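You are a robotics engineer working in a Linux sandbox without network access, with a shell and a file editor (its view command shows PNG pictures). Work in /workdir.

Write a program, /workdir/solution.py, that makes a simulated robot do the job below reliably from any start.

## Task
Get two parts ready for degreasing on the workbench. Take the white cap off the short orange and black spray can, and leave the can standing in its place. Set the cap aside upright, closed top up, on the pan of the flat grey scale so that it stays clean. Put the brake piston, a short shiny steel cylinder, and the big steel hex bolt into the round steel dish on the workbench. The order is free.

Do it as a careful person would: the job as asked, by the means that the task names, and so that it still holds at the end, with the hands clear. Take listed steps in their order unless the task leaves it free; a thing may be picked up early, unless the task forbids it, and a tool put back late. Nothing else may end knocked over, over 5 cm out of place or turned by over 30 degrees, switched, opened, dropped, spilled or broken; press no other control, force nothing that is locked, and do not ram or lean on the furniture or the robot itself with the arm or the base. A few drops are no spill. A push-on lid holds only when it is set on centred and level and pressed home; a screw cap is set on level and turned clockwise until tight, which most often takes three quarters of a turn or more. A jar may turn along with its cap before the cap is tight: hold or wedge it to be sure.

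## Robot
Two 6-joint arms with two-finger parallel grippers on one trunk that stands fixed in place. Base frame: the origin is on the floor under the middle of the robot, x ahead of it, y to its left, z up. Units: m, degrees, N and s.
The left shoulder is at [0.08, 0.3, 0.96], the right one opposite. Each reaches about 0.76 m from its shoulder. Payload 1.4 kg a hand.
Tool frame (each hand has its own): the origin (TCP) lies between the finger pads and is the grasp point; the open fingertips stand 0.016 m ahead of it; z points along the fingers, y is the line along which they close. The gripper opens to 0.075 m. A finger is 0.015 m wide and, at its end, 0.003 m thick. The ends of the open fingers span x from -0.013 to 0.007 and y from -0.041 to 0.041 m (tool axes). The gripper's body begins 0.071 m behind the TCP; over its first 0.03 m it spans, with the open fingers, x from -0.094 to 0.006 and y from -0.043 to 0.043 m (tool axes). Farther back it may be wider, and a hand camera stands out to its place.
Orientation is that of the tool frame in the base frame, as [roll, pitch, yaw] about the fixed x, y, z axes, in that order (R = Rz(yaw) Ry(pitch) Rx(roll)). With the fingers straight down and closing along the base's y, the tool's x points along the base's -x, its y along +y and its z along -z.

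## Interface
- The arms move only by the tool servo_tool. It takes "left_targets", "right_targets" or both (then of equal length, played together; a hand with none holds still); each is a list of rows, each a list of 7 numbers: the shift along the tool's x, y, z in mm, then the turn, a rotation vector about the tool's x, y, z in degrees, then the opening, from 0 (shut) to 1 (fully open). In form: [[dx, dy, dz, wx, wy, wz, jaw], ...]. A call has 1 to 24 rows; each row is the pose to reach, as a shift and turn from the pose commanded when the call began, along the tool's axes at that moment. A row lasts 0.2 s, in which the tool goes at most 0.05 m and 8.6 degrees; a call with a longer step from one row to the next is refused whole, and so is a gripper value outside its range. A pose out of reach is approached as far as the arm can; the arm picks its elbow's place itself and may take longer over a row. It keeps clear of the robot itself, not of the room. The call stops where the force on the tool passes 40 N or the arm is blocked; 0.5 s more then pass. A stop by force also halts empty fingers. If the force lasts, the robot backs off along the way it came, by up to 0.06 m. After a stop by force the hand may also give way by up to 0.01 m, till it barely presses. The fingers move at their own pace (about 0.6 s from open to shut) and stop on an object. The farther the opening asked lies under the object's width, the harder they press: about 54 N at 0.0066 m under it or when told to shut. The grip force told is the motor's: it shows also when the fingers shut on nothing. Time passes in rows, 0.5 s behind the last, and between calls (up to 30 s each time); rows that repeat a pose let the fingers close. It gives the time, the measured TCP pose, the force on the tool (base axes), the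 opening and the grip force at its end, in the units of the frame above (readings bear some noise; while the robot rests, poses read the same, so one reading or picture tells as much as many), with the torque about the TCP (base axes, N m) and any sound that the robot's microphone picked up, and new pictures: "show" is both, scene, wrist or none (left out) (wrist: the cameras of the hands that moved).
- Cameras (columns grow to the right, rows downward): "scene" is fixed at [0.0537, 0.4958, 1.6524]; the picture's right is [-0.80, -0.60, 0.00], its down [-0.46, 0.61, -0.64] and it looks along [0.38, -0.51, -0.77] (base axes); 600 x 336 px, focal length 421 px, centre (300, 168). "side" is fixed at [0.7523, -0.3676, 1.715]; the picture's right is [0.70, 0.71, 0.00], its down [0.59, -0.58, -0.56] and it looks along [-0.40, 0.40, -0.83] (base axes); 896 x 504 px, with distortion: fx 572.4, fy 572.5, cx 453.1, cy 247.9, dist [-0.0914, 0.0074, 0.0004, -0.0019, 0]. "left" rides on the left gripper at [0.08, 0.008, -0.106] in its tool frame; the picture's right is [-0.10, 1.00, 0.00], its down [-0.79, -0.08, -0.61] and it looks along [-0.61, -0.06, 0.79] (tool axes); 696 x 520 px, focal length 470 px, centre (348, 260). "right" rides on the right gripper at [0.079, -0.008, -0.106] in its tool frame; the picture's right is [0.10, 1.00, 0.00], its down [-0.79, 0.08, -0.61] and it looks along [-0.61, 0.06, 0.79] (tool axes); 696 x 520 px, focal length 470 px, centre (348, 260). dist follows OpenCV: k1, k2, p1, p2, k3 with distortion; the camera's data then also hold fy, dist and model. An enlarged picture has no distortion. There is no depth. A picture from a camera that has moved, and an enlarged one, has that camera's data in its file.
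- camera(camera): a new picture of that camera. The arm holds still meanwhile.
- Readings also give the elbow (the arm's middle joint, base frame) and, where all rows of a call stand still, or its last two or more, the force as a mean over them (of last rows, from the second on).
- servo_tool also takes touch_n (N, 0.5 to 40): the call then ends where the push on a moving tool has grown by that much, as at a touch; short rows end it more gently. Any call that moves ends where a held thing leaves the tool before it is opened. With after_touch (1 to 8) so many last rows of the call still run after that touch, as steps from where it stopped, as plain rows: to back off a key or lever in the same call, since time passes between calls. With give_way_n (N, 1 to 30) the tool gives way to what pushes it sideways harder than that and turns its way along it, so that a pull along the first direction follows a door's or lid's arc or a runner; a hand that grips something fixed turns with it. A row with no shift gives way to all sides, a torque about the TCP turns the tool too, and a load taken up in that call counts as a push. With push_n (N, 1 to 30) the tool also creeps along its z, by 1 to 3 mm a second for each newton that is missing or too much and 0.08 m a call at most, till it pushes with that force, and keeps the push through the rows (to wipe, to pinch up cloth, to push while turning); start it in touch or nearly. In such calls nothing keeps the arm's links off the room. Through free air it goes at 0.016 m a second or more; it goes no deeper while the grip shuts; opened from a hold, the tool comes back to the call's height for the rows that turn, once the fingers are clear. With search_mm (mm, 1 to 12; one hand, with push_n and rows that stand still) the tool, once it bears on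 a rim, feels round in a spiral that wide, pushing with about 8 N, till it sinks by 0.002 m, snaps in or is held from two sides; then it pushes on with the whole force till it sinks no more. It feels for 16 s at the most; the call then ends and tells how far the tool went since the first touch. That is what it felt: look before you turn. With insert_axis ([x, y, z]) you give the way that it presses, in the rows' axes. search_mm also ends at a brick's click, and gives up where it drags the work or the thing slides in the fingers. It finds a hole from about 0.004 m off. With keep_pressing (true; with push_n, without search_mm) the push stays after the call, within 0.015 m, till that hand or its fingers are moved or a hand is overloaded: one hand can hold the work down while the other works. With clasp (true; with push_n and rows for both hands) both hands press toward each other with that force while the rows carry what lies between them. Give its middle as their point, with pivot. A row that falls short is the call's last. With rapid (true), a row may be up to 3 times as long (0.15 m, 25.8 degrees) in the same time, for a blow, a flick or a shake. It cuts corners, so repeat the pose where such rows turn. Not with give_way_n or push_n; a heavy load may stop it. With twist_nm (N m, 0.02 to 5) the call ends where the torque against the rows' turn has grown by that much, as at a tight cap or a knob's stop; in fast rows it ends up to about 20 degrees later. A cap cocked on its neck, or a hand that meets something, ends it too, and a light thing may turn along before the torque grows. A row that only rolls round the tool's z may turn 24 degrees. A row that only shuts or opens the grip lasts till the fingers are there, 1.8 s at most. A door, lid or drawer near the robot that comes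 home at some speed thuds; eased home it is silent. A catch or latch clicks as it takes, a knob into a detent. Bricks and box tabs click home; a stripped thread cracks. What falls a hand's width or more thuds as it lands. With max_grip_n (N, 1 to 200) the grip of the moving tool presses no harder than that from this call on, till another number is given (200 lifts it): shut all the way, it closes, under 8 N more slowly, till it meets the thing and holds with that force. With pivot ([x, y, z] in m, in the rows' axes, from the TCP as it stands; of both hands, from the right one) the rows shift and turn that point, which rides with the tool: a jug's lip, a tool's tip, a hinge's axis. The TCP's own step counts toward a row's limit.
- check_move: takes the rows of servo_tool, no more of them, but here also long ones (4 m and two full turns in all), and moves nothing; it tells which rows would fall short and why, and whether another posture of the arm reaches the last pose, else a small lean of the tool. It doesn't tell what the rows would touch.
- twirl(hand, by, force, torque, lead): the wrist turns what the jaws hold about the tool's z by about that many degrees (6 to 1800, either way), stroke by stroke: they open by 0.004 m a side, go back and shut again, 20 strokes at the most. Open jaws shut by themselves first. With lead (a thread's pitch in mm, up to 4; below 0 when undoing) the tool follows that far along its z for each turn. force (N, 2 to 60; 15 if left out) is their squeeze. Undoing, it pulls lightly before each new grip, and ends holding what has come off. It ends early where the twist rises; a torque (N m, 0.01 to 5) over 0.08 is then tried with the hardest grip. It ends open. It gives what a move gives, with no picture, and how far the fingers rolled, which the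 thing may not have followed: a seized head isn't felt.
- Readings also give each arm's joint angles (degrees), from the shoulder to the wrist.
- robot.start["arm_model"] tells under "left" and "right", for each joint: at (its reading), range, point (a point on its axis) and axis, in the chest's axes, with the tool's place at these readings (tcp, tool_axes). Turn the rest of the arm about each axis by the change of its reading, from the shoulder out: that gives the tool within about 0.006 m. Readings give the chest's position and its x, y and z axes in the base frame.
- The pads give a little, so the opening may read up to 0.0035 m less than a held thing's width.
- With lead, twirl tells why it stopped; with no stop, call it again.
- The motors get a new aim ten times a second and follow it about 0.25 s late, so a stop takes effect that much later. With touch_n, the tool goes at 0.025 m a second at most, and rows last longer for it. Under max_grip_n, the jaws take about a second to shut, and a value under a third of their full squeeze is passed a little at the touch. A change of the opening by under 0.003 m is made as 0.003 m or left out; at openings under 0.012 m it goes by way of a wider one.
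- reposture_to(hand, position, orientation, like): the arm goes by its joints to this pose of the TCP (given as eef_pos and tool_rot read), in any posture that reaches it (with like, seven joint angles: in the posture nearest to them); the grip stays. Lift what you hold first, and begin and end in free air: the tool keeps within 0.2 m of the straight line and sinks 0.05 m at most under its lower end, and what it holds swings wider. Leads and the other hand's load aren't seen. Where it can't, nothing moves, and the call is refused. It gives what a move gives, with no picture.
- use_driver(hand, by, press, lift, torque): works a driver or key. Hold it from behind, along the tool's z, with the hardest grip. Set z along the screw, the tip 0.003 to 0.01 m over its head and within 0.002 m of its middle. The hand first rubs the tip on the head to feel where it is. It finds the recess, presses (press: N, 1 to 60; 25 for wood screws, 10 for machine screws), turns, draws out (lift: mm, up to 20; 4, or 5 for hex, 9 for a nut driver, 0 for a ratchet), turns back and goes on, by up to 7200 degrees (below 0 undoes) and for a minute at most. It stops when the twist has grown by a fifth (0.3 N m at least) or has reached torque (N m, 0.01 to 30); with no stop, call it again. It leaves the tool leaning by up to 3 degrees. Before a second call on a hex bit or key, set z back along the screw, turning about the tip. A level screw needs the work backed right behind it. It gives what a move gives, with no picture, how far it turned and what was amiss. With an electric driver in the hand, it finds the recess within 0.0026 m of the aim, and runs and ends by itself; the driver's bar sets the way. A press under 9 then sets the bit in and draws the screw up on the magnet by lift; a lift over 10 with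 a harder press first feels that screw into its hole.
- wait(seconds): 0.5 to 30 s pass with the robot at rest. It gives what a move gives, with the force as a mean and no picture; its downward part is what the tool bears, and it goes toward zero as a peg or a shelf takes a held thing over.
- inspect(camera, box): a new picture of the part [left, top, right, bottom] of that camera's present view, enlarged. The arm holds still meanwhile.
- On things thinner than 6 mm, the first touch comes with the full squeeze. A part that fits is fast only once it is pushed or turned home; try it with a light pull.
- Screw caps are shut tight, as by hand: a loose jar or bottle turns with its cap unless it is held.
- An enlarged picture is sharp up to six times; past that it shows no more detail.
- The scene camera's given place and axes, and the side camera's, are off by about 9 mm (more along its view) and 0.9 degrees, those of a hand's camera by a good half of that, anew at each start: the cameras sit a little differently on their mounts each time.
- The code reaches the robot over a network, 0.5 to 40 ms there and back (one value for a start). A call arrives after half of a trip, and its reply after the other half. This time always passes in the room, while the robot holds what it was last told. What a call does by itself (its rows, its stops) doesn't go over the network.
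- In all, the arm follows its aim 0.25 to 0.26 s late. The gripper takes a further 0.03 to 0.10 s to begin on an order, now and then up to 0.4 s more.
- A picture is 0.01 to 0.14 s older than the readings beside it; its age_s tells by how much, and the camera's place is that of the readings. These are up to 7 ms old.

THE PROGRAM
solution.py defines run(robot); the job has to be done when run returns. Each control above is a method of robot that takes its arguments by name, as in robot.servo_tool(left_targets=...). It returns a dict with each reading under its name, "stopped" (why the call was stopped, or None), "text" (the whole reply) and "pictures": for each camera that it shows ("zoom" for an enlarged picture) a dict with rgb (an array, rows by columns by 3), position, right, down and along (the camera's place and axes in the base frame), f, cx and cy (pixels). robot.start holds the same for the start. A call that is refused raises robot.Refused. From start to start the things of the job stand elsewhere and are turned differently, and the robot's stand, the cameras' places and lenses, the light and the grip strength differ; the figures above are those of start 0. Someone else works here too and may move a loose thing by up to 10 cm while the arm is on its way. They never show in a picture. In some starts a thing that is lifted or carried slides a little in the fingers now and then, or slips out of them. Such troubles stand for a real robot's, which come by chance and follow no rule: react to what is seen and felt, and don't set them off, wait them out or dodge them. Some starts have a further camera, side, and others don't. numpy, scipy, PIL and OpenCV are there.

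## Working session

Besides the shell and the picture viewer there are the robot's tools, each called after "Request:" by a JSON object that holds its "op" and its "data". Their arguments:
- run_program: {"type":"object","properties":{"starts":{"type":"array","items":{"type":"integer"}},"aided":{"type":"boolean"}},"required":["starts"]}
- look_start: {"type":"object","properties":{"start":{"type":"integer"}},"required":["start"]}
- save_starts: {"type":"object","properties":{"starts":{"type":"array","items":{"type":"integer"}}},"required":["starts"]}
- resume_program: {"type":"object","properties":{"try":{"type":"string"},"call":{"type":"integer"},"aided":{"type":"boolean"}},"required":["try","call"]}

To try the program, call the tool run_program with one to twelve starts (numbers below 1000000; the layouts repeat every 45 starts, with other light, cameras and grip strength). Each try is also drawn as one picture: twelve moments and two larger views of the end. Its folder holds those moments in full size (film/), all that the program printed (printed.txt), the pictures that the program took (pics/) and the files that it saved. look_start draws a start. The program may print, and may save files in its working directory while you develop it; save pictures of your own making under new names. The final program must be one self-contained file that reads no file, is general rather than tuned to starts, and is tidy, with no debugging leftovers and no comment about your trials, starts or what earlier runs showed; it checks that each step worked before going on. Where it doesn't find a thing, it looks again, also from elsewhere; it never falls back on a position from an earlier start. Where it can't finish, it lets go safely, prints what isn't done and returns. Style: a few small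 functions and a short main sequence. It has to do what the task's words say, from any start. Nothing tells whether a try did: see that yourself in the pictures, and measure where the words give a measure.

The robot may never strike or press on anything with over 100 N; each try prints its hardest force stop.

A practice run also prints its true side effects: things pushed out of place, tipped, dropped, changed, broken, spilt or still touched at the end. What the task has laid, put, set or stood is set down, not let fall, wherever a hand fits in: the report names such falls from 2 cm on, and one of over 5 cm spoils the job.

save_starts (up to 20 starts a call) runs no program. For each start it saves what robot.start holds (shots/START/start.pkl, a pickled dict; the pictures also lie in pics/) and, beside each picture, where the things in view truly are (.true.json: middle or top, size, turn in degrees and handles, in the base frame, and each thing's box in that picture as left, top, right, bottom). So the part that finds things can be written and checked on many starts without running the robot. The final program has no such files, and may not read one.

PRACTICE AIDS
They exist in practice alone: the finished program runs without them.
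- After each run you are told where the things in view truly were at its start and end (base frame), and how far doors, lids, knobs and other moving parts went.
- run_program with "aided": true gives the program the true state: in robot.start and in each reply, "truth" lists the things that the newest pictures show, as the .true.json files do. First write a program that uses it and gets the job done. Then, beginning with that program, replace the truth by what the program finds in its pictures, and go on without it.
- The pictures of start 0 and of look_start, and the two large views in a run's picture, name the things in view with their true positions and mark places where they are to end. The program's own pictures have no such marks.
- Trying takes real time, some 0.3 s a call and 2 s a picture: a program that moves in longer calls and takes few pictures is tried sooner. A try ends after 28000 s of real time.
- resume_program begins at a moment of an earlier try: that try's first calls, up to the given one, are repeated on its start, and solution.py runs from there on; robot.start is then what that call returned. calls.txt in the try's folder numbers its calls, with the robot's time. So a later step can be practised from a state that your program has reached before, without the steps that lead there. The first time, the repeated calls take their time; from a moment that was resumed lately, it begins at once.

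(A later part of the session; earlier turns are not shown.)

```bash
cd /workdir/dev; ls; ls src old; diff -r old/src8 src; cmp /workdir/solution.py old/solution_v8_14of14.py && echo same
```

```text
a.png
b.png
base.py
c1.png
c2.png
c3.png
c4.png
cache
carve.npy
carve.py
common.py
cur.py
data.py
e1.py
e2.py
e3.py
e4.py
e5.py
e6.py
ed.py
fitmodel.py
fixedcams.pkl
herr.pkl
herr.py
herr.txt
kin.py
map.npy
mk.sh
mkmap.py
n.sh
o1.txt
o2.txt
old
p0.txt
p1.txt
reg.py
replay.py
sh.py
show.py
sm.py
snap.py
src
t17.py
t20.py
t_alt.py
t_alt2.py
t_alt3.py
t_alt4.py
t_b.py
t_b2.py
t_b3.py
t_b4.py
t_b5.py
t_b6.py
t_b7.py
t_cal.py
t_cam.py
t_cl.py
t_col.py
t_crop.py
t_dish.py
t_dish2.py
t_elb.py
t_false.py
t_far.py
t_fing.py
t_fit.py
t_j.py
t_joint.py
t_lay.py
t_lift.py
t_list.py
t_m.py
t_m2.py
t_mem.py
t_mem2.py
t_mount.py
t_mv.py
t_mv2.py
t_opt.py
t_ov.py
t_ov1.py
t_over.py
t_over2.py
t_peers.py
t_ph.py
t_pics.py
t_plan.py
t_pull.py
t_same.py
t_search.py
t_settle.py
t_show.py
t_sp.py
t_sp2.py
t_stiff.py
t_tips.py
t_top.py
t_top2.py
t_v.py
t_wood.py
tips.py
twohand.py
x1.py
x_base.py
old:
sol023.py
solution_v8_14of14.py
src1
src2
src3
src4
src5
src6
src7
src8

src:
a_geom.py
b_view.py
c_find.py
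d_arm.py
e_shop.py
f_job.py
x_peer.py
x_skew.py
y_snap.py
z_dev.py
diff -r old/src8/e_shop.py src/e_shop.py
24a25
>         self.homes = {}                 # the spots that things moved for a while have to go back to
diff -r old/src8/f_job.py src/f_job.py
250c250
<     can = shop.spots["can"]
---
>     can, shape = shop.spots["can"], CAPPED_CAN if shop.stands_at("cap", CAP_SEAT) else SHAPES["can"]
253c253
<         score, can = CAPPED_CAN.refine([arm.view(*arm.shot())], can, reach=0.012, rise=0.008)
---
>         score, can = shape.refine([arm.view(*arm.shot())], can, reach=0.012, rise=0.008)
258a259,265
> def grip_can(arm):
>     """Shut the fingers on the can; returns the hand's pose."""
>     if arm.grip(0.0, max_grip_n=200) < 0.06:
>         raise Trouble("the fingers shut beside the can")
>     return arm.pose()
> 
> 
308,310c315
<         if right.grip(0.0, max_grip_n=200) < 0.06:
<             raise Trouble("the fingers shut beside the can")
<         held, shop.spots["can"] = right.pose(), np.r_[place(drawn, can[None, :3])[0], 0]
---
>         held, shop.spots["can"] = grip_can(right), np.r_[place(drawn, can[None, :3])[0], 0]
325a331,352
> def move_can(shop, goal):
>     """Stand the can at another spot, with the left hand."""
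>     shop.glance()
>     left, can, height = shop.left, shop.spot("can"), 0.1
>     moved, touching = shift(*(goal - can)[:3]), ("can", "cap") if shop.stands_at("cap", CAP_SEAT) else ("can",)
> 
>     def margins(heading, tilt, rise):
>         way = np.array([backed(round_can(can, heading, tilt, height), part, rise) for part in (0, 0.25, 0.5, 1)])
>         return shop.margins(left, [*way, *moved @ way], FULL_OPENING, *touching)
> 
>     (heading, tilt, rise), least = plan(margins, left.bearing(can) + np.array([-60, 30]), (78, 88), (0.01, 0.07))
>     if least < -0.15:
>         raise Trouble("the left hand cannot get at the can")
>     left.grip(FULL_OPENING)
>     try:
>         close_in(shop, left, (heading, tilt, height), rise)
>         put_back(left, moved @ grip_can(left))
>         shop.spots["can"] = goal
>     finally:
>         back_out(left, rise)
> 
> 
329c356,357
<     return [name for name, holder in HOLDERS.items() if not shop.stands_at(name, FLOORS[holder])]
---
>     strayed = [name for name, home in shop.homes.items() if apart(shop.spots.get(name, home), home) > 0.02]
>     return [name for name, holder in HOLDERS.items() if not shop.stands_at(name, FLOORS[holder])] + strayed
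332a361
>     """Do the next step for this thing; a can that the right hand can barely reach is first brought nearer."""
334c363
<         if arm is not shop.arm_for(name) or name == "cap":
---
>         if arm is not shop.arm_for(name) or name in ("cap", "can"):
336,338c365,367
<     if shop.stands_at(name, CAP_SEAT):
<         uncap(shop)
<     else:
---
>     if name == "can":
>         move_can(shop, shop.homes["can"])
>     elif not shop.stands_at(name, CAP_SEAT):
340a370,373
>     elif (far := apart(shop.spot("can"), shop.right.base)) > 0.725:
>         move_can(shop, inward(shop.homes.setdefault("can", shop.spot("can")), far - 0.65))
>     else:
>         uncap(shop)
same
```

```bash
cd /workdir/dev; cat -n src/f_job.py
```

```text
     1	
     2	
     3	# ---------------------------------------------------------------- picking up and setting down
     4	
     5	LOADS = {"piston": chains(([0, 0, 15, 19], [0, 0, 15, 19], 1)), "bolt": chains(([-26, 0, 8, 9], [26, 0, 8, 9], 5)),
     6	         "cap": np.c_[arc(0.024, 0.02, 8, 360)[:, :3], np.full(8, 0.014)]}
     7	RESTING = (-80, 80), (-0.04, 0.04), (-0.04, 0.04)
     8	
     9	
    10	def grip_for(shop, name, heading, tilt, spare):
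    11	    """Pose for gripping the thing, its width in that grip, the opening before it, and how well the grip suits.
    12	
    13	    `spare` runs from 0 for a tight opening to 1 for an ample one. A bolt is taken by its shank,
    14	    which turns into line as the fingers shut, or else by its ends; a toppled piston along or across its axis.
    15	    """
    16	    spot = shop.spot(name)
    17	    skew = abs((heading - np.degrees(spot[3]) + 90) % 180 - 90)
    18	    if name == "bolt":
    19	        by_ends = skew > 72
    20	        along = np.multiply.outer(np.where(by_ends, 0, 0.004), [np.cos(spot[3]), np.sin(spot[3]), 0])
    21	        pose = aim(spot[:3] + along + [0, 0, 0.008], heading, tilt) @ shift(0, 0, -0.01)
    22	        width, more = np.where(by_ends, 0.06, 0.01), 0.026 + spare * (0.004 + skew / 1500)
    23	        suits = np.where(by_ends, 0.35 - (90 - skew) / 30, 1.05 - skew / 55)
    24	    else:
    25	        height, width = (0.021, 0.034) if name == "piston" else (0.031, 0.066)
    26	        toppled = shop.shapes[name] is TOPPLED_PISTON
    27	        pose, more = aim(spot[:3] + [0, 0, height - 0.004 * toppled], heading, tilt), 0.014 + 0.016 * spare
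    28	        suits = 1 - toppled * np.minimum(skew, 90 - skew) / 25
    29	    return pose, width * np.ones_like(tilt), opening_for(width, more), suits
    30	
    31	
    32	def opening_for(width, more=0.014):
    33	    return np.minimum(width + more, FULL_OPENING)
    34	
    35	
    36	def rest_pose(arm, floor, height, tilt, swing, x, y):
    37	    """Pose that rests a load, held at that height above its foot, x and y from a point on a floor."""
    38	    return aim(floor + np.stack(np.broadcast_arrays(x, y, height), -1), arm.bearing(floor) + swing, tilt)
    39	
    40	
    41	def floor_for(shop, name):
    42	    return shop.spot(HOLDERS[name])[:3] + [0, 0, FLOORS[HOLDERS[name]]]
    43	
    44	
    45	def rest_margins(shop, name, width, *values):
    46	    """The cap goes to the middle of the pan; the piston leaves the middle of the dish to the bolt."""
    47	    arm, floor, opening = shop.arm_for(name), floor_for(shop, name), opening_for(width)
    48	    pose = rest_pose(arm, floor, *values)
    49	    poses, off = np.array([pose, raised(pose, 0.02), raised(pose, 0.045)]), apart(pose[..., :3, 3], floor)
    50	    room, slack = shop.margins(arm, poses, opening, name, *["dish"] * (name != "cap"))
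    51	    if name == "cap":
    52	        return [2 * room, slack, 1 - off / 0.08]
    53	    wall = drum_gaps(arm.balls(poses, opening), DISH_WALL + np.r_[floor[:2], BENCH, BENCH, 0, 0]).min((0, -1))
    54	    return [1.5 * room + 0.3, wall / 0.013 + 0.3, slack,
    55	            np.minimum(off / 0.03, (0.044 - off) / 0.01) if name == "piston" else (0.04 - off) / 0.02]
    56	
    57	
    58	def pick_margins(shop, name, heading, tilt, spare, moved=np.eye(4)):
    59	    pose, _, opening, suits = grip_for(shop, name, heading, tilt, spare)
    60	    way_in = [moved @ raised(pose, 0.03 * part, 0.045 * part) for part in (0, 0.5, 1)]
    61	    return [suits, 1 - tilt / 200, 0.4 + 0.6 * spare, *shop.margins(shop.arm_for(name), way_in, opening, name)]
    62	
    63	
    64	def plan_pick(shop, name):
    65	    """A grip (heading, tilt, spare) from which the thing can be set where it belongs, and its least margin."""
    66	    arm, spot = shop.arm_for(name), shop.spot(name)
    67	
    68	    def margins(heading, tilt, spare, *where):
    69	        pose, width, *_ = grip_for(shop, name, heading, tilt, spare)
    70	        resting = rest_margins(shop, name, width, pose[..., 2, 3] - spot[2], tilt, *where)
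    71	        return pick_margins(shop, name, heading, tilt, spare) + resting
    72	
    73	    values, least = plan(margins, arm.bearing(spot) + np.array([-100, 100]), (0, 56), (0, 1), *RESTING, count=5000)
    74	    return values[:3], least
    75	
    76	
    77	def plan_drag(shop, name):
    78	    """Poses of the shut fingers that drag the thing to where it can be gripped, and their least margin."""
    79	    arm, spot = shop.arm_for(name), shop.spot(name)
    80	    behind = 0.012 if name == "bolt" else shop.shapes[name].bulk[0, 4] + 0.008
    81	    ahead = arm.bearing(spot) + np.array([-80, 80])
    82	
    83	    def along(direction, length):
    84	        return shift(length * np.cos(np.radians(direction)), length * np.sin(np.radians(direction)), 0)
    85	
    86	    def poses(direction, length, *hand):
    87	        on = along(direction, behind) @ aim(spot[:3] + [0, 0, 0.009], *hand) @ shift(0, 0, -0.016)
    88	        return raised(on, 0.025, 0.045), on, along(direction, -length - 0.005) @ on
    89	
    90	    def margins(direction, length, heading, tilt, roll, *grip):
    91	        return [1 - tilt / 160, *shop.margins(arm, poses(direction, length, heading, tilt, roll), 0.0, name),
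    92	                *pick_margins(shop, name, *grip, along(direction, -length))]
    93	
    94	    values, least = plan(margins, ahead, (0.03, 0.1), ahead, (20, 75), (-100, 100), ahead, (10, 54), (0, 1), count=6000)
    95	    return poses(*values[:5]), least
    96	
    97	
    98	def drag(shop, name, above, on, end):
    99	    arm, spot = shop.arm_for(name), shop.spots[name]
   100	    arm.grip(0.0)
   101	    shop.travel(arm, above)
   102	    if apart(shop.look(name, arm), spot) < 0.008:
   103	        arm.reach(raised(on, 0.018), pace=0.5, within=0.004)
   104	        arm.lower(on)
   105	        arm.move(end @ np.linalg.inv(on) @ arm.pose(), pace=0.2)
   106	        arm.reach(raised(arm.pose(), 0.04, 0.04), pace=0.5)
   107	        shop.spots[name] = spot + np.r_[end[:3, 3] - on[:3, 3], 0]
   108	        shop.look(name, arm)
   109	
   110	
   111	def approach(shop, name):
   112	    """Bring the open fingers over the thing, wherever it is by then; returns the pose for gripping it."""
   113	    arm = shop.arm_for(name)
   114	    for _ in range(6):
   115	        shop.glance()
   116	        before, (grip, least) = shop.spot(name), plan_pick(shop, name)
   117	        if least < 0.15:
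   118	            poses, better = plan_drag(shop, name)
   119	            if better > max(least + 0.1, -0.3):
   120	                drag(shop, name, *poses)
   121	                continue
   122	        if least < -0.15:
   123	            break
   124	        pose, _, opening, _ = grip_for(shop, name, *grip)
   125	        arm.grip(opening)
   126	        shop.travel(arm, raised(pose, 0.03, 0.045))
   127	        now = shop.look(name, arm)
   128	        if apart(now, before) < 0.01 and np.cos(now[3] - before[3]) > 0.97:
   129	            return grip_for(shop, name, *grip)[0]
   130	    raise Trouble(f"the {name} cannot be gripped where it lies")
   131	
   132	
   133	def take(shop, name, pose):
   134	    """Note that the thing now rides in the hand, which gripped it in this pose."""
   135	    arm, floor = shop.arm_for(name), shop.spots.pop(name)[2]
   136	    heading = np.arctan2(pose[1, 1], pose[0, 1]) + np.pi / 2 * (arm.width() < 0.04)
   137	    foot = shift(*place(pose, np.array([[0, 0, 0.01 * (name == "bolt")]]))[0, :2], floor) @ turn(2, heading)
   138	    arm.load = np.c_[place(np.linalg.solve(pose, foot), LOADS[name][:, :3]), LOADS[name][:, 3]]
   139	    arm.cargo, arm.grasp = name, (pose[2, 3] - floor, np.degrees(np.arccos(-pose[2, 2])))
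   140	    shop.lifted.add(name)
   141	
   142	
   143	def pick_up(shop, name):
   144	    arm, pose = shop.arm_for(name), approach(shop, name)
   145	    arm.reach(raised(pose, 0.012, 0.008), pace=0.5, within=(0.005, 0.002, 0.005))
   146	    arm.lower(raised(pose, -0.003) if name == "bolt" else raised(pose, 0.002))
   147	    arm.grip(0.0, max_grip_n=45 if name == "cap" else 200)
   148	    if not arm.holds():
   149	        raise Trouble(f"the fingers shut beside the {name}")
   150	    take(shop, name, arm.pose())
   151	    arm.reach(raised(arm.pose(), 0.045, 0.01), pace=0.5, within=0.012)
   152	
   153	
   154	def set_down(arm, pose):
   155	    """Lower the load to the pose, let go of it and lift the hand clear."""
   156	    arm.lower(pose)
   157	    if not arm.holds():
   158	        raise Trouble("the load has left the fingers")
   159	    arm.load = NO_LOAD
   160	    arm.grip(opening_for(arm.width()))
   161	    arm.reach(raised(arm.pose(), 0.06), pace=0.3, within=0.012)
   162	
   163	
   164	def deliver(shop, name):
   165	    """Carry the load to its holder, wherever that is by then, and set it down there."""
   166	    arm, holder = shop.arm_for(name), HOLDERS[name]
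   167	    shop.glance()
   168	    for _ in range(4):
   169	        floor = floor_for(shop, name)
   170	        where, least = plan(lambda *where: rest_margins(shop, name, arm.width(), *arm.grasp, *where), *RESTING)
   171	        if least < -0.3:
   172	            break
   173	        shop.travel(arm, raised(rest_pose(arm, floor, *arm.grasp, *where), 0.045))
   174	        if apart(shop.look(holder, arm), floor) < 0.01:
   175	            floor = floor_for(shop, name)
   176	            pose = rest_pose(arm, floor, *arm.grasp, *where)
   177	            arm.reach(raised(pose, 0.015), pace=0.5, within=0.004)
   178	            if apart(shop.look(holder), floor) < 0.015:
   179	                set_down(arm, pose)
   180	                shop.spots[name], shop.placed[name] = np.r_[pose[:2, 3], floor[2], 0], floor[2]
   181	                return shop.look(name, arm, reach=0.025)
   182	            arm.reach(raised(pose, 0.045), pace=0.5)
   183	    raise Trouble(f"the {holder} is out of reach")
   184	
   185	
   186	def put_away(shop, arm):
   187	    """Set the load down on a free patch of the bench, among the things that stand on it."""
   188	    corners = np.array([spot[:2] for name, spot in shop.spots.items() if name not in HOLDERS])
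   189	    floor, grasp = np.r_[corners.min(0), BENCH], (arm.grasp[0], min(arm.grasp[1], 54))
   190	
   191	    def margins(*where):
   192	        pose = rest_pose(arm, floor, *grasp, *where)
   193	        return shop.margins(arm, [pose, raised(pose, 0.045)], opening_for(arm.width()), "bench")
   194	
   195	    where, _ = plan(margins, (-90, 90), (0, 0.08), (0, np.ptp(corners[:, 1])))
   196	    pose = rest_pose(arm, floor, *grasp, *where)
   197	    shop.travel(arm, raised(pose, 0.045))
   198	    set_down(arm, pose)
   199	
   200	
   201	# ---------------------------------------------------------------- the cap
   202	
   203	def round_can(can, heading, tilt, height=CAP_SEAT + 0.032):
   204	    """Pose for gripping the can, or the cap on it, from the side."""
   205	    return aim(can[:3] + np.multiply.outer(height, [0, 0, 1]), heading, tilt) @ shift(0, 0, -0.005)
   206	
   207	
   208	def backed(pose, part, rise=0.0):
   209	    """A pose on the way out from a grip round the can: back, up, and with the fingers dipping."""
   210	    return raised(pose, rise * part, 0.07 * part) @ turn(1, 5 * rise * part)
   211	
   212	
   213	def spun(pose, angle):
   214	    """The pose turned about the vertical through it."""
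   215	    centre = shift(*np.moveaxis(pose[..., :3, 3], -1, 0))
   216	    return centre @ turn(2, np.radians(angle)) @ np.linalg.inv(centre) @ pose
   217	
   218	
   219	def inward(can, length):
   220	    """Shift of the can toward the robot's middle."""
   221	    return shift(*np.moveaxis(np.multiply.outer(-length, can[:2] / np.hypot(*can[:2])), -1, 0), 0)
   222	
   223	
   224	def plan_pull(shop):
   225	    """Grips on the can and the cap, the rise of the way to the first, and how far the can is drawn in between."""
   226	    left, right, can = shop.left, shop.right, shop.spot("can")
   227	    column, foot = [(*can[:2], BENCH, BENCH + 0.24, -1, 0.033)], np.r_[can[:3], 0.034]
   228	
   229	    def margins(heading, tilt, height, cap_heading, cap_tilt, rise, draw):
   230	        hold, pull = round_can(can, heading, tilt, height), round_can(can, cap_heading, cap_tilt)
   231	        holding, drawn = right.balls(hold, 0.066), inward(can, draw)
   232	        between = ball_gaps(left.balls(np.array([pull, spun(pull, 6)]), FULL_OPENING), holding).min((0, -1))
   233	        palm = drum_gaps(holding[..., 2 * len(FINGER):, :], column).min(-1)
   234	        free = drum_gaps(foot + drawn[..., 3] * [1, 1, 0, 0], shop.drums(set(SHAPES) - {"can", "cap"}))
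   235	        holds = [drawn @ hold, *(backed(hold, part, rise) for part in (0, 0.15, 0.3, 0.5, 0.75, 1))]
   236	        pulls = drawn @ np.array([pull, backed(pull, 1), raised(pull, 0.06)])
   237	        return [between / 0.012 + 0.2, palm / 0.01 + 0.2, free / 0.01 + 0.5, 1 - draw / 0.12,
   238	                *shop.margins(right, holds, FULL_OPENING, "can", "cap"),
   239	                *shop.margins(left, pulls, FULL_OPENING, "can", "cap")]
   240	
   241	    values, least = plan(margins, right.bearing(can) + np.array([-10, 65]), (70, 92), (0.07, 0.102),
   242	                         left.bearing(can) + np.array([-65, -15]), (50, 66), (0.01, 0.07), (0, 0.08), count=4000)
   243	    if least < -0.15:
   244	        raise Trouble("the hands cannot both get at the can")
   245	    return values[:3], values[3:5], values[5], inward(can, values[6])
   246	
   247	
   248	def close_in(shop, arm, grip, rise=0.0):
   249	    """Bring the open fingers round the can in steps, each after a look with that hand."""
   250	    can, shape = shop.spots["can"], CAPPED_CAN if shop.stands_at("cap", CAP_SEAT) else SHAPES["can"]
   251	    shop.travel(arm, backed(round_can(can, *grip), 1, rise))
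   252	    for part in (0.65, 0.3, 0.0, 0.0):
   253	        score, can = shape.refine([arm.view(*arm.shot())], can, reach=0.012, rise=0.008)
   254	        if score < 0.3:
   255	            raise Trouble("the can has been moved")
   256	        arm.reach(backed(round_can(can, *grip), part, rise), pace=0.3, within=(0.003, 0.001, 0.003))
   257	
   258	
   259	def grip_can(arm):
   260	    """Shut the fingers on the can; returns the hand's pose."""
   261	    if arm.grip(0.0, max_grip_n=200) < 0.06:
   262	        raise Trouble("the fingers shut beside the can")
   263	    return arm.pose()
   264	
   265	
   266	def back_out(arm, rise=0.0):
   267	    """Open the fingers and draw them off the can, in short steps while they are close to it."""
   268	    start = arm.pose()
   269	    arm.grip(FULL_OPENING)
   270	    for part in (0.1, 0.2, 0.3, 0.45, 1):
   271	        arm.move(backed(start, part, rise), pace=0.25)
   272	
   273	
   274	def work_off(shop):
   275	    """Draw the gripped cap up while turning it to and fro, until it comes away from the can."""
   276	    left, right = shop.arms
   277	    gripped, gap = left.pose(), left.pose()[2, 3] - right.pose()[2, 3]
   278	    for angle in (12, -12) * 4:
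   279	        left.move(spun(raised(left.pose(), 0.025), angle), pace=0.25)
   280	        if not left.holds():
   281	            break
   282	        if left.pose()[2, 3] - right.pose()[2, 3] > gap + 0.022:
   283	            take(shop, "cap", gripped)
   284	            return left.reach(raised(gripped, 0.06, 0.04), pace=0.3, within=0.012)
   285	    raise Trouble("the cap does not come off")
   286	
   287	
   288	def hold_down(arm):
   289	    """Press the gripped can onto the bench with some 10 N, in steps, so that the soft wrist keeps its tilt."""
   290	    below = raised(arm.pose(), -0.013)
   291	    for _ in range(4):
   292	        arm.move(below, pace=0.25)
   293	        if arm.force()[2] > 10:
   294	            break
   295	
   296	
   297	def put_back(arm, held):
   298	    """Ease off the can and set it where it was gripped, however it has slid in the fingers since."""
   299	    slid = max(arm.pose()[2, 3] - held[2, 3], 0)
   300	    with suppress(Trouble):
   301	        arm.reach(raised(arm.pose(), 0.01), pace=0.5, within=0.005)
   302	        arm.reach(raised(held, slid + 0.007), pace=0.25, within=0.004)
   303	    arm.lower(raised(held, slid + 0.001))
   304	
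   305	
   306	def uncap(shop):
   307	    """Hold the can down with the right hand while the left takes its cap to the scale; leave the can in its place."""
   308	    left, right = shop.arms
   309	    shop.glance()
   310	    hold, pull, rise, drawn = plan_pull(shop)
   311	    can, held = shop.spots["can"], None
   312	    right.grip(FULL_OPENING)
   313	    try:
   314	        close_in(shop, right, hold, rise)
   315	        held, shop.spots["can"] = grip_can(right), np.r_[place(drawn, can[None, :3])[0], 0]
   316	        right.reach(drawn @ held, pace=0.25, within=0.004)
   317	        hold_down(right)
   318	        close_in(shop, left, pull)
   319	        left.grip(0.0, max_grip_n=45)
   320	        work_off(shop)
   321	        deliver(shop, "cap")
   322	    finally:
   323	        if not len(left.load) and apart(left.pose()[:3, 3], shop.spots["can"]) < 0.05:
   324	            back_out(left)
   325	        if held is not None:
   326	            put_back(right, held)
   327	        shop.spots["can"] = can
   328	        back_out(right, rise)
   329	
   330	
   331	def move_can(shop, goal):
   332	    """Stand the can at another spot, with the left hand."""
   333	    shop.glance()
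   334	    left, can, height = shop.left, shop.spot("can"), 0.1
   335	    moved, touching = shift(*(goal - can)[:3]), ("can", "cap") if shop.stands_at("cap", CAP_SEAT) else ("can",)
   336	
   337	    def margins(heading, tilt, rise):
   338	        way = np.array([backed(round_can(can, heading, tilt, height), part, rise) for part in (0, 0.25, 0.5, 1)])
   339	        return shop.margins(left, [*way, *moved @ way], FULL_OPENING, *touching)
   340	
   341	    (heading, tilt, rise), least = plan(margins, left.bearing(can) + np.array([-60, 30]), (78, 88), (0.01, 0.07))
   342	    if least < -0.15:
   343	        raise Trouble("the left hand cannot get at the can")
   344	    left.grip(FULL_OPENING)
   345	    try:
   346	        close_in(shop, left, (heading, tilt, height), rise)
   347	        put_back(left, moved @ grip_can(left))
   348	        shop.spots["can"] = goal
   349	    finally:
   350	        back_out(left, rise)
   351	
   352	
   353	# ---------------------------------------------------------------- the job
   354	
   355	def undone(shop):
   356	    strayed = [name for name, home in shop.homes.items() if apart(shop.spots.get(name, home), home) > 0.02]
   357	    return [name for name, holder in HOLDERS.items() if not shop.stands_at(name, FLOORS[holder])] + strayed
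   358	
   359	
   360	def fetch(shop, name):
   361	    """Do the next step for this thing; a can that the right hand can barely reach is first brought nearer."""
   362	    for arm in shop.arms:
   363	        if arm is not shop.arm_for(name) or name in ("cap", "can"):
   364	            shop.park(arm)
   365	    if name == "can":
   366	        move_can(shop, shop.homes["can"])
   367	    elif not shop.stands_at(name, CAP_SEAT):
   368	        pick_up(shop, name)
   369	        deliver(shop, name)
   370	    elif (far := apart(shop.spot("can"), shop.right.base)) > 0.725:
   371	        move_can(shop, inward(shop.homes.setdefault("can", shop.spot("can")), far - 0.65))
   372	    else:
   373	        uncap(shop)
   374	
   375	
   376	def withdraw(shop):
   377	    """Set down whatever is still held, if possible where it belongs, and open the hands clear of the things."""
   378	    for arm in shop.arms:
   379	        if len(arm.load) and arm.holds():
   380	            with suppress(Trouble):
   381	                deliver(shop, arm.cargo)
   382	        if len(arm.load) and arm.holds():
   383	            put_away(shop, arm)
   384	        arm.load = NO_LOAD
   385	        if arm.pose()[2, 3] < BENCH + 0.08:
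   386	            arm.move(raised(arm.pose(), 0.05), pace=0.5)
   387	        arm.grip(FULL_OPENING)
   388	
   389	
   390	def run(robot):
   391	    shop, tries = Workshop(robot), dict.fromkeys(HOLDERS, 0)
   392	    for arm in shop.arms:
   393	        arm.move(raised(arm.pose(), 0.05))
   394	        arm.move(aim(arm.pose()[:3, 3] + [0, 0, 0.04], 0, 15), arm.polar(*PARK))
   395	    for rounds_left in range(8, -1, -1):
   396	        try:
   397	            withdraw(shop)
   398	            shop.survey()
   399	            if not undone(shop) or not rounds_left:
   400	                break
   401	            for name in sorted(undone(shop), key=lambda name: tries[name] // 2):
   402	                tries[name] += 1
   403	                fetch(shop, name)
   404	        except (Trouble, robot.Refused) as trouble:
   405	            print(f"Starting over: {trouble}")
   406	    for name in undone(shop):
   407	        print(f"Not done: the {name} has not been put {'on' if name == 'cap' else 'into'} the {HOLDERS[name]}.")
   408	    if "can" not in shop.spots:
   409	        print("Not done: the can is not seen standing.")
```

```bash
cd /workdir/dev; cat -n src/e_shop.py
```

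```text
     1	
     2	
     3	# ---------------------------------------------------------------- the bench
     4	
     5	PARK = (0.16, -10, 1.04, -10, 25)
     6	TOUR = [(0.27, 20, 1.02, 20, 10), (0.28, 45, 1.04, 50, 15), (0.30, 35, 1.06, 10, 20), (0.30, 0, 1.06, 25, 20),
     7	        (0.22, 25, 1.04, 25, 25)]
     8	
     9	
    10	def places_round(centre, reach, z=BENCH):
    11	    offsets = grid(*[np.arange(-reach, reach, 0.003)] * 2)
    12	    offsets = offsets[np.linalg.norm(offsets, axis=1) < reach]
    13	    return np.c_[centre[:2] + offsets, np.full(len(offsets), z)]
    14	
    15	
    16	class Workshop:
    17	    """Both arms, the cameras, and where the things on the bench were last seen."""
    18	
    19	    def __init__(self, robot):
    20	        readings = dict(robot.start)
    21	        self.left, self.right = self.arms = Arm(robot, readings, "left", 1), Arm(robot, readings, "right", -1)
    22	        self.eyes, self.spots, self.shapes = Eyes(robot, self.arms), {}, dict(SHAPES)
    23	        self.lifted = set()             # the things that have been in a hand
    24	        self.placed = {}                # the heights at which they have been set down
    25	        self.homes = {}                 # the spots that things moved for a while have to go back to
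    26	
    27	    def spot(self, name):
    28	        if name not in self.spots:
    29	            raise Trouble(f"the {name} is not to be found")
    30	        return self.spots[name]
    31	
    32	    def stands_at(self, name, height):
    33	        return name in self.spots and np.isclose(self.spots[name][2], BENCH + height)
    34	
    35	    def arm_for(self, name):
    36	        return self.left if name == "cap" else self.right
    37	
    38	    def drums(self, names):
    39	        return [drum for name, spot in self.spots.items() if name in names for drum in self.shapes[name].drums(spot)]
    40	
    41	    def room(self, arm, poses, opening=None, touching=()):
    42	        """Least distance of the arm from the things, the bench and the other arm.
    43	
    44	        `touching` names the things that the hand is after; its fingers and load may then meet the bench.
    45	        """
    46	        balls, other = arm.balls(poses, opening), self.left if arm is self.right else self.right
    47	        gaps = np.minimum(drum_gaps(balls, self.drums(set(SHAPES) - set(touching))), ball_gaps(balls, other.balls()))
    48	        heights = (balls[..., 2] - balls[..., 3] - BENCH)[..., 2 * len(FINGER) + len(arm.load) if touching else 0:]
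    49	        return np.minimum(gaps.min(-1), heights.min(-1))
    50	
    51	    def margins(self, arm, poses, opening, *touching):
    52	        """How roomy and how easy to reach a series of poses is."""
    53	        poses = np.array(poses)
    54	        return [self.room(arm, poses, opening, touching).min(0) / 0.02, arm.slack(poses).min(0) / 0.04]
    55	
    56	    def travel(self, arm, goal, within=0.006):
    57	        """Take the arm to the goal by a short way that keeps clear of everything known."""
    58	        start, wanted = arm.pose(), 0.025 if len(arm.load) else 0.04
    59	
    60	        def vias(up, back, goal_up, goal_back):
    61	            angles = np.radians([arm.bearing(start[:3, 3]), arm.bearing(goal[:3, 3])])
    62	            return np.array([shift(-b * np.cos(angle), -b * np.sin(angle), u) @ end
    63	                             for end, angle, u, b in zip((start, goal), angles, (up, goal_up), (back, goal_back))])
    64	
    65	        def path(first, second):
    66	            legs = arm.swing(start, first, 6), arm.swing(first, second, 14), arm.swing(second, goal, 6)
    67	            return np.concatenate(legs, -3)
    68	
    69	        def cost(*values):
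    70	            poses = path(*vias(*values))
    71	            lengths = 0.003 + np.linalg.norm(np.gradient(poses[..., :3, 3], axis=-2), axis=-1)
    72	            squeeze = 3 * np.maximum(1 - self.room(arm, poses) / wanted, 0)
    73	            return (lengths * (1 + squeeze ** 3)).sum(-1) + 100 * np.maximum(-arm.slack(vias(*values)), 0).sum(0)
    74	
    75	        tightest = min(wanted, *self.room(arm, np.array([start, goal]))) - 0.002
    76	        if self.room(arm, arm.way(start, goal, 30)).min() > tightest:
    77	            return arm.reach(goal, within=within)
    78	        stops = vias(*minimise(cost, *[(0, 0.16), (0, 0.22)] * 2, count=160))
    79	        if self.room(arm, path(*stops)).min() < min(0.008, tightest - 0.003):
    80	            raise Trouble(f"there is no clear way for the {arm.name} hand")
    81	        arm.reach(*stops, goal, within=within)
    82	
    83	    def park(self, arm):
    84	        if apart(arm.pose()[:3, 3], arm.polar(*PARK)[:3, 3]) > 0.02:
    85	            self.travel(arm, arm.polar(*PARK), within=0.02)
    86	
    87	    def tour(self, arm):
    88	        """The hand's pictures of the bench from a few sides, never quite the same; they also calibrate the arm."""
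    89	        shots, stray = [], np.array([0, 6, 0, 15, 5]) * bool(self.spots)
    90	        for pose in (arm.polar(*values + RANDOM.uniform(-stray, stray)) for values in TOUR):
    91	            if self.room(arm, pose) > 0.03:
    92	                self.travel(arm, pose, within=0.02)
    93	                shots.append(arm.shot())
    94	        self.park(arm)
    95	        if not self.eyes.samples[arm]:
    96	            arm.mount = camera_mount([shot[0] for shot in shots], arm.mount)
    97	        for shot in shots:
    98	            self.eyes.register(arm, shot)
    99	        return [(arm, shot) for shot in shots]
   100	
   101	    def view_from(self, arm):
   102	        shot = arm.shot()
   103	        self.eyes.register(arm, shot)
   104	        return arm.view(*shot)
   105	
   106	    def peer(self, arm, spot, side):
   107	        """A close view of the spot from about that side; the hand stays high, and short of the bench's far half."""
   108	        def pose_for(swing, tilt, back):
   109	            return raised(aim(spot[:3], arm.bearing(spot) + swing, tilt), 0.03, back)
   110	
   111	        def margins(swing, tilt, back):
   112	            pose = pose_for(swing, tilt, back)
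   113	            room, slack = self.margins(arm, [pose], FULL_OPENING)
   114	            return [room / 2 - 0.3, slack, (pose[..., 2, 3] - BENCH - 0.1) / 0.02, (0.6 - pose[..., 0, 3]) / 0.02,
   115	                    1 - back / 0.4, 1 - abs(swing - side) / 150]
   116	
   117	        values, least = plan(margins, (-80, 80), (0, 65), (0.08, 0.35))
   118	        if least > 0:
   119	            self.travel(arm, pose_for(*values), within=0.02)
   120	        return self.view_from(arm).hide_drums(self.drums(SHAPES))
   121	
   122	    def haunts(self, name):
   123	        """The sets of places where a thing may be, the likeliest first."""
   124	        if name == "cap":
   125	            if "can" in self.spots:
   126	                yield places_round(self.spots["can"], 0.01, BENCH + CAP_SEAT)
   127	            if "scale" in self.spots:
   128	                yield places_round(self.spots["scale"], 0.08, BENCH + PAN_HEIGHT)
   129	        elif name in self.lifted and "dish" in self.spots:
   130	            yield places_round(self.spots["dish"], 0.046, BENCH + DISH_FLOOR)
   131	        bench = places_round(np.array([0.4, 0.0]), 0.6)
   132	        reach = np.min([apart(bench, arm.base) for arm in ([self.arm_for(name)] if name in HOLDERS else self.arms)], 0)
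   133	        bench = bench[(bench[:, 0] > 0.27) & (reach < 0.8)]
   134	        yield bench[drum_gaps(np.c_[bench, 0 * bench[:, 0]], self.drums(set(SHAPES) - set(HOLDERS))) > 0.008]
   135	
   136	    def best_match(self, name, views, ruled_out):
   137	        """Trust (1 is beyond doubt), shape and spot of the best match; where it was set down, a fair one will do."""
   138	        matches = []
   139	        for shape in (SHAPES[name], TOPPLED_PISTON) if name == "piston" else (SHAPES[name],):
   140	            for places in self.haunts(name):
   141	                for spot in ruled_out:
   142	                    places = places[np.linalg.norm(places - spot[:3], axis=1) > 0.015]
   143	                if len(places):
   144	                    score, spot = shape.search(views, places)
   145	                    enough = shape.fair if spot[2] == self.placed.get(name) else shape.good
   146	                    matches.append((score / enough, shape, spot))
   147	                    if matches[-1][0] > 1.2:
   148	                        return matches[-1]
   149	        return max(matches, key=itemgetter(0))
   150	
   151	    def find(self, name, views):
   152	        """Note where the thing is; a doubtful match for a thing to be moved has to stand up to a close look."""
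   153	        ruled_out, arm = [], self.arm_for(name)
   154	        while len(ruled_out) < (3 if name in HOLDERS else 1):
   155	            trust, shape, spot = self.best_match(name, views, ruled_out)
   156	            if name in HOLDERS and trust < 1:
   157	                score, spot = shape.refine([self.peer(arm, spot, side) for side in (-35, 35)], spot, reach=0.01)
   158	                trust = (trust + 2 * score / shape.good) / 3
   159	                self.park(arm)
   160	            if trust > (0.85 if name in HOLDERS else 0.5):
   161	                self.spots[name], self.shapes[name] = spot, shape
   162	                return
   163	            ruled_out.append(spot)
   164	
   165	    def survey(self):
   166	        """Find all the things afresh."""
   167	        for arm in self.arms:
   168	            self.park(arm)
   169	        whole = self.eyes.whole()
   170	        shots = self.tour(self.left) + self.tour(self.right)
   171	        views = [self.eyes.view(whole)] + [arm.view(*shot) for arm, shot in shots[::-1]]
   172	        self.spots = {}
   173	        for name in SHAPES:
   174	            self.find(name, views)
   175	            for view in views:
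   176	                view.hide_drums(self.drums({name}))
   177	
   178	    def look(self, name, arm=None, reach=0.13):
   179	        """Look at a thing again, unless it is hidden, and follow it if it was moved."""
   180	        shape, before = self.shapes[name], self.spot(name)
   181	        views = ([self.view_from(arm)] if arm else []) + [self.eyes.close_up(before[:3])]
   182	        for view in views:
   183	            view.hide_drums(drum for drum in self.drums(set(SHAPES) - {name}) if drum[3] > before[2] + 0.01)
   184	        if shape.sight(views, before) < 0.3:
   185	            return before
   186	        score, spot = shape.refine(views, before, reach=0.012)
   187	        if score < 0.7 * shape.fair:
   188	            score, spot = shape.search(views, places_round(before, reach, before[2]))
   189	            if score < shape.fair and name not in HOLDERS:
   190	                return before
   191	            if score < shape.fair:
   192	                raise Trouble(f"the {name} is no longer in sight")
   193	        self.spots[name] = spot
   194	        return spot
   195	
   196	    def glance(self):
   197	        """Check where the things stand that a passing arm could hit."""
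   198	        for name in ("can", "dish", "scale"):
   199	            if name in self.spots:
   200	                self.look(name)
```

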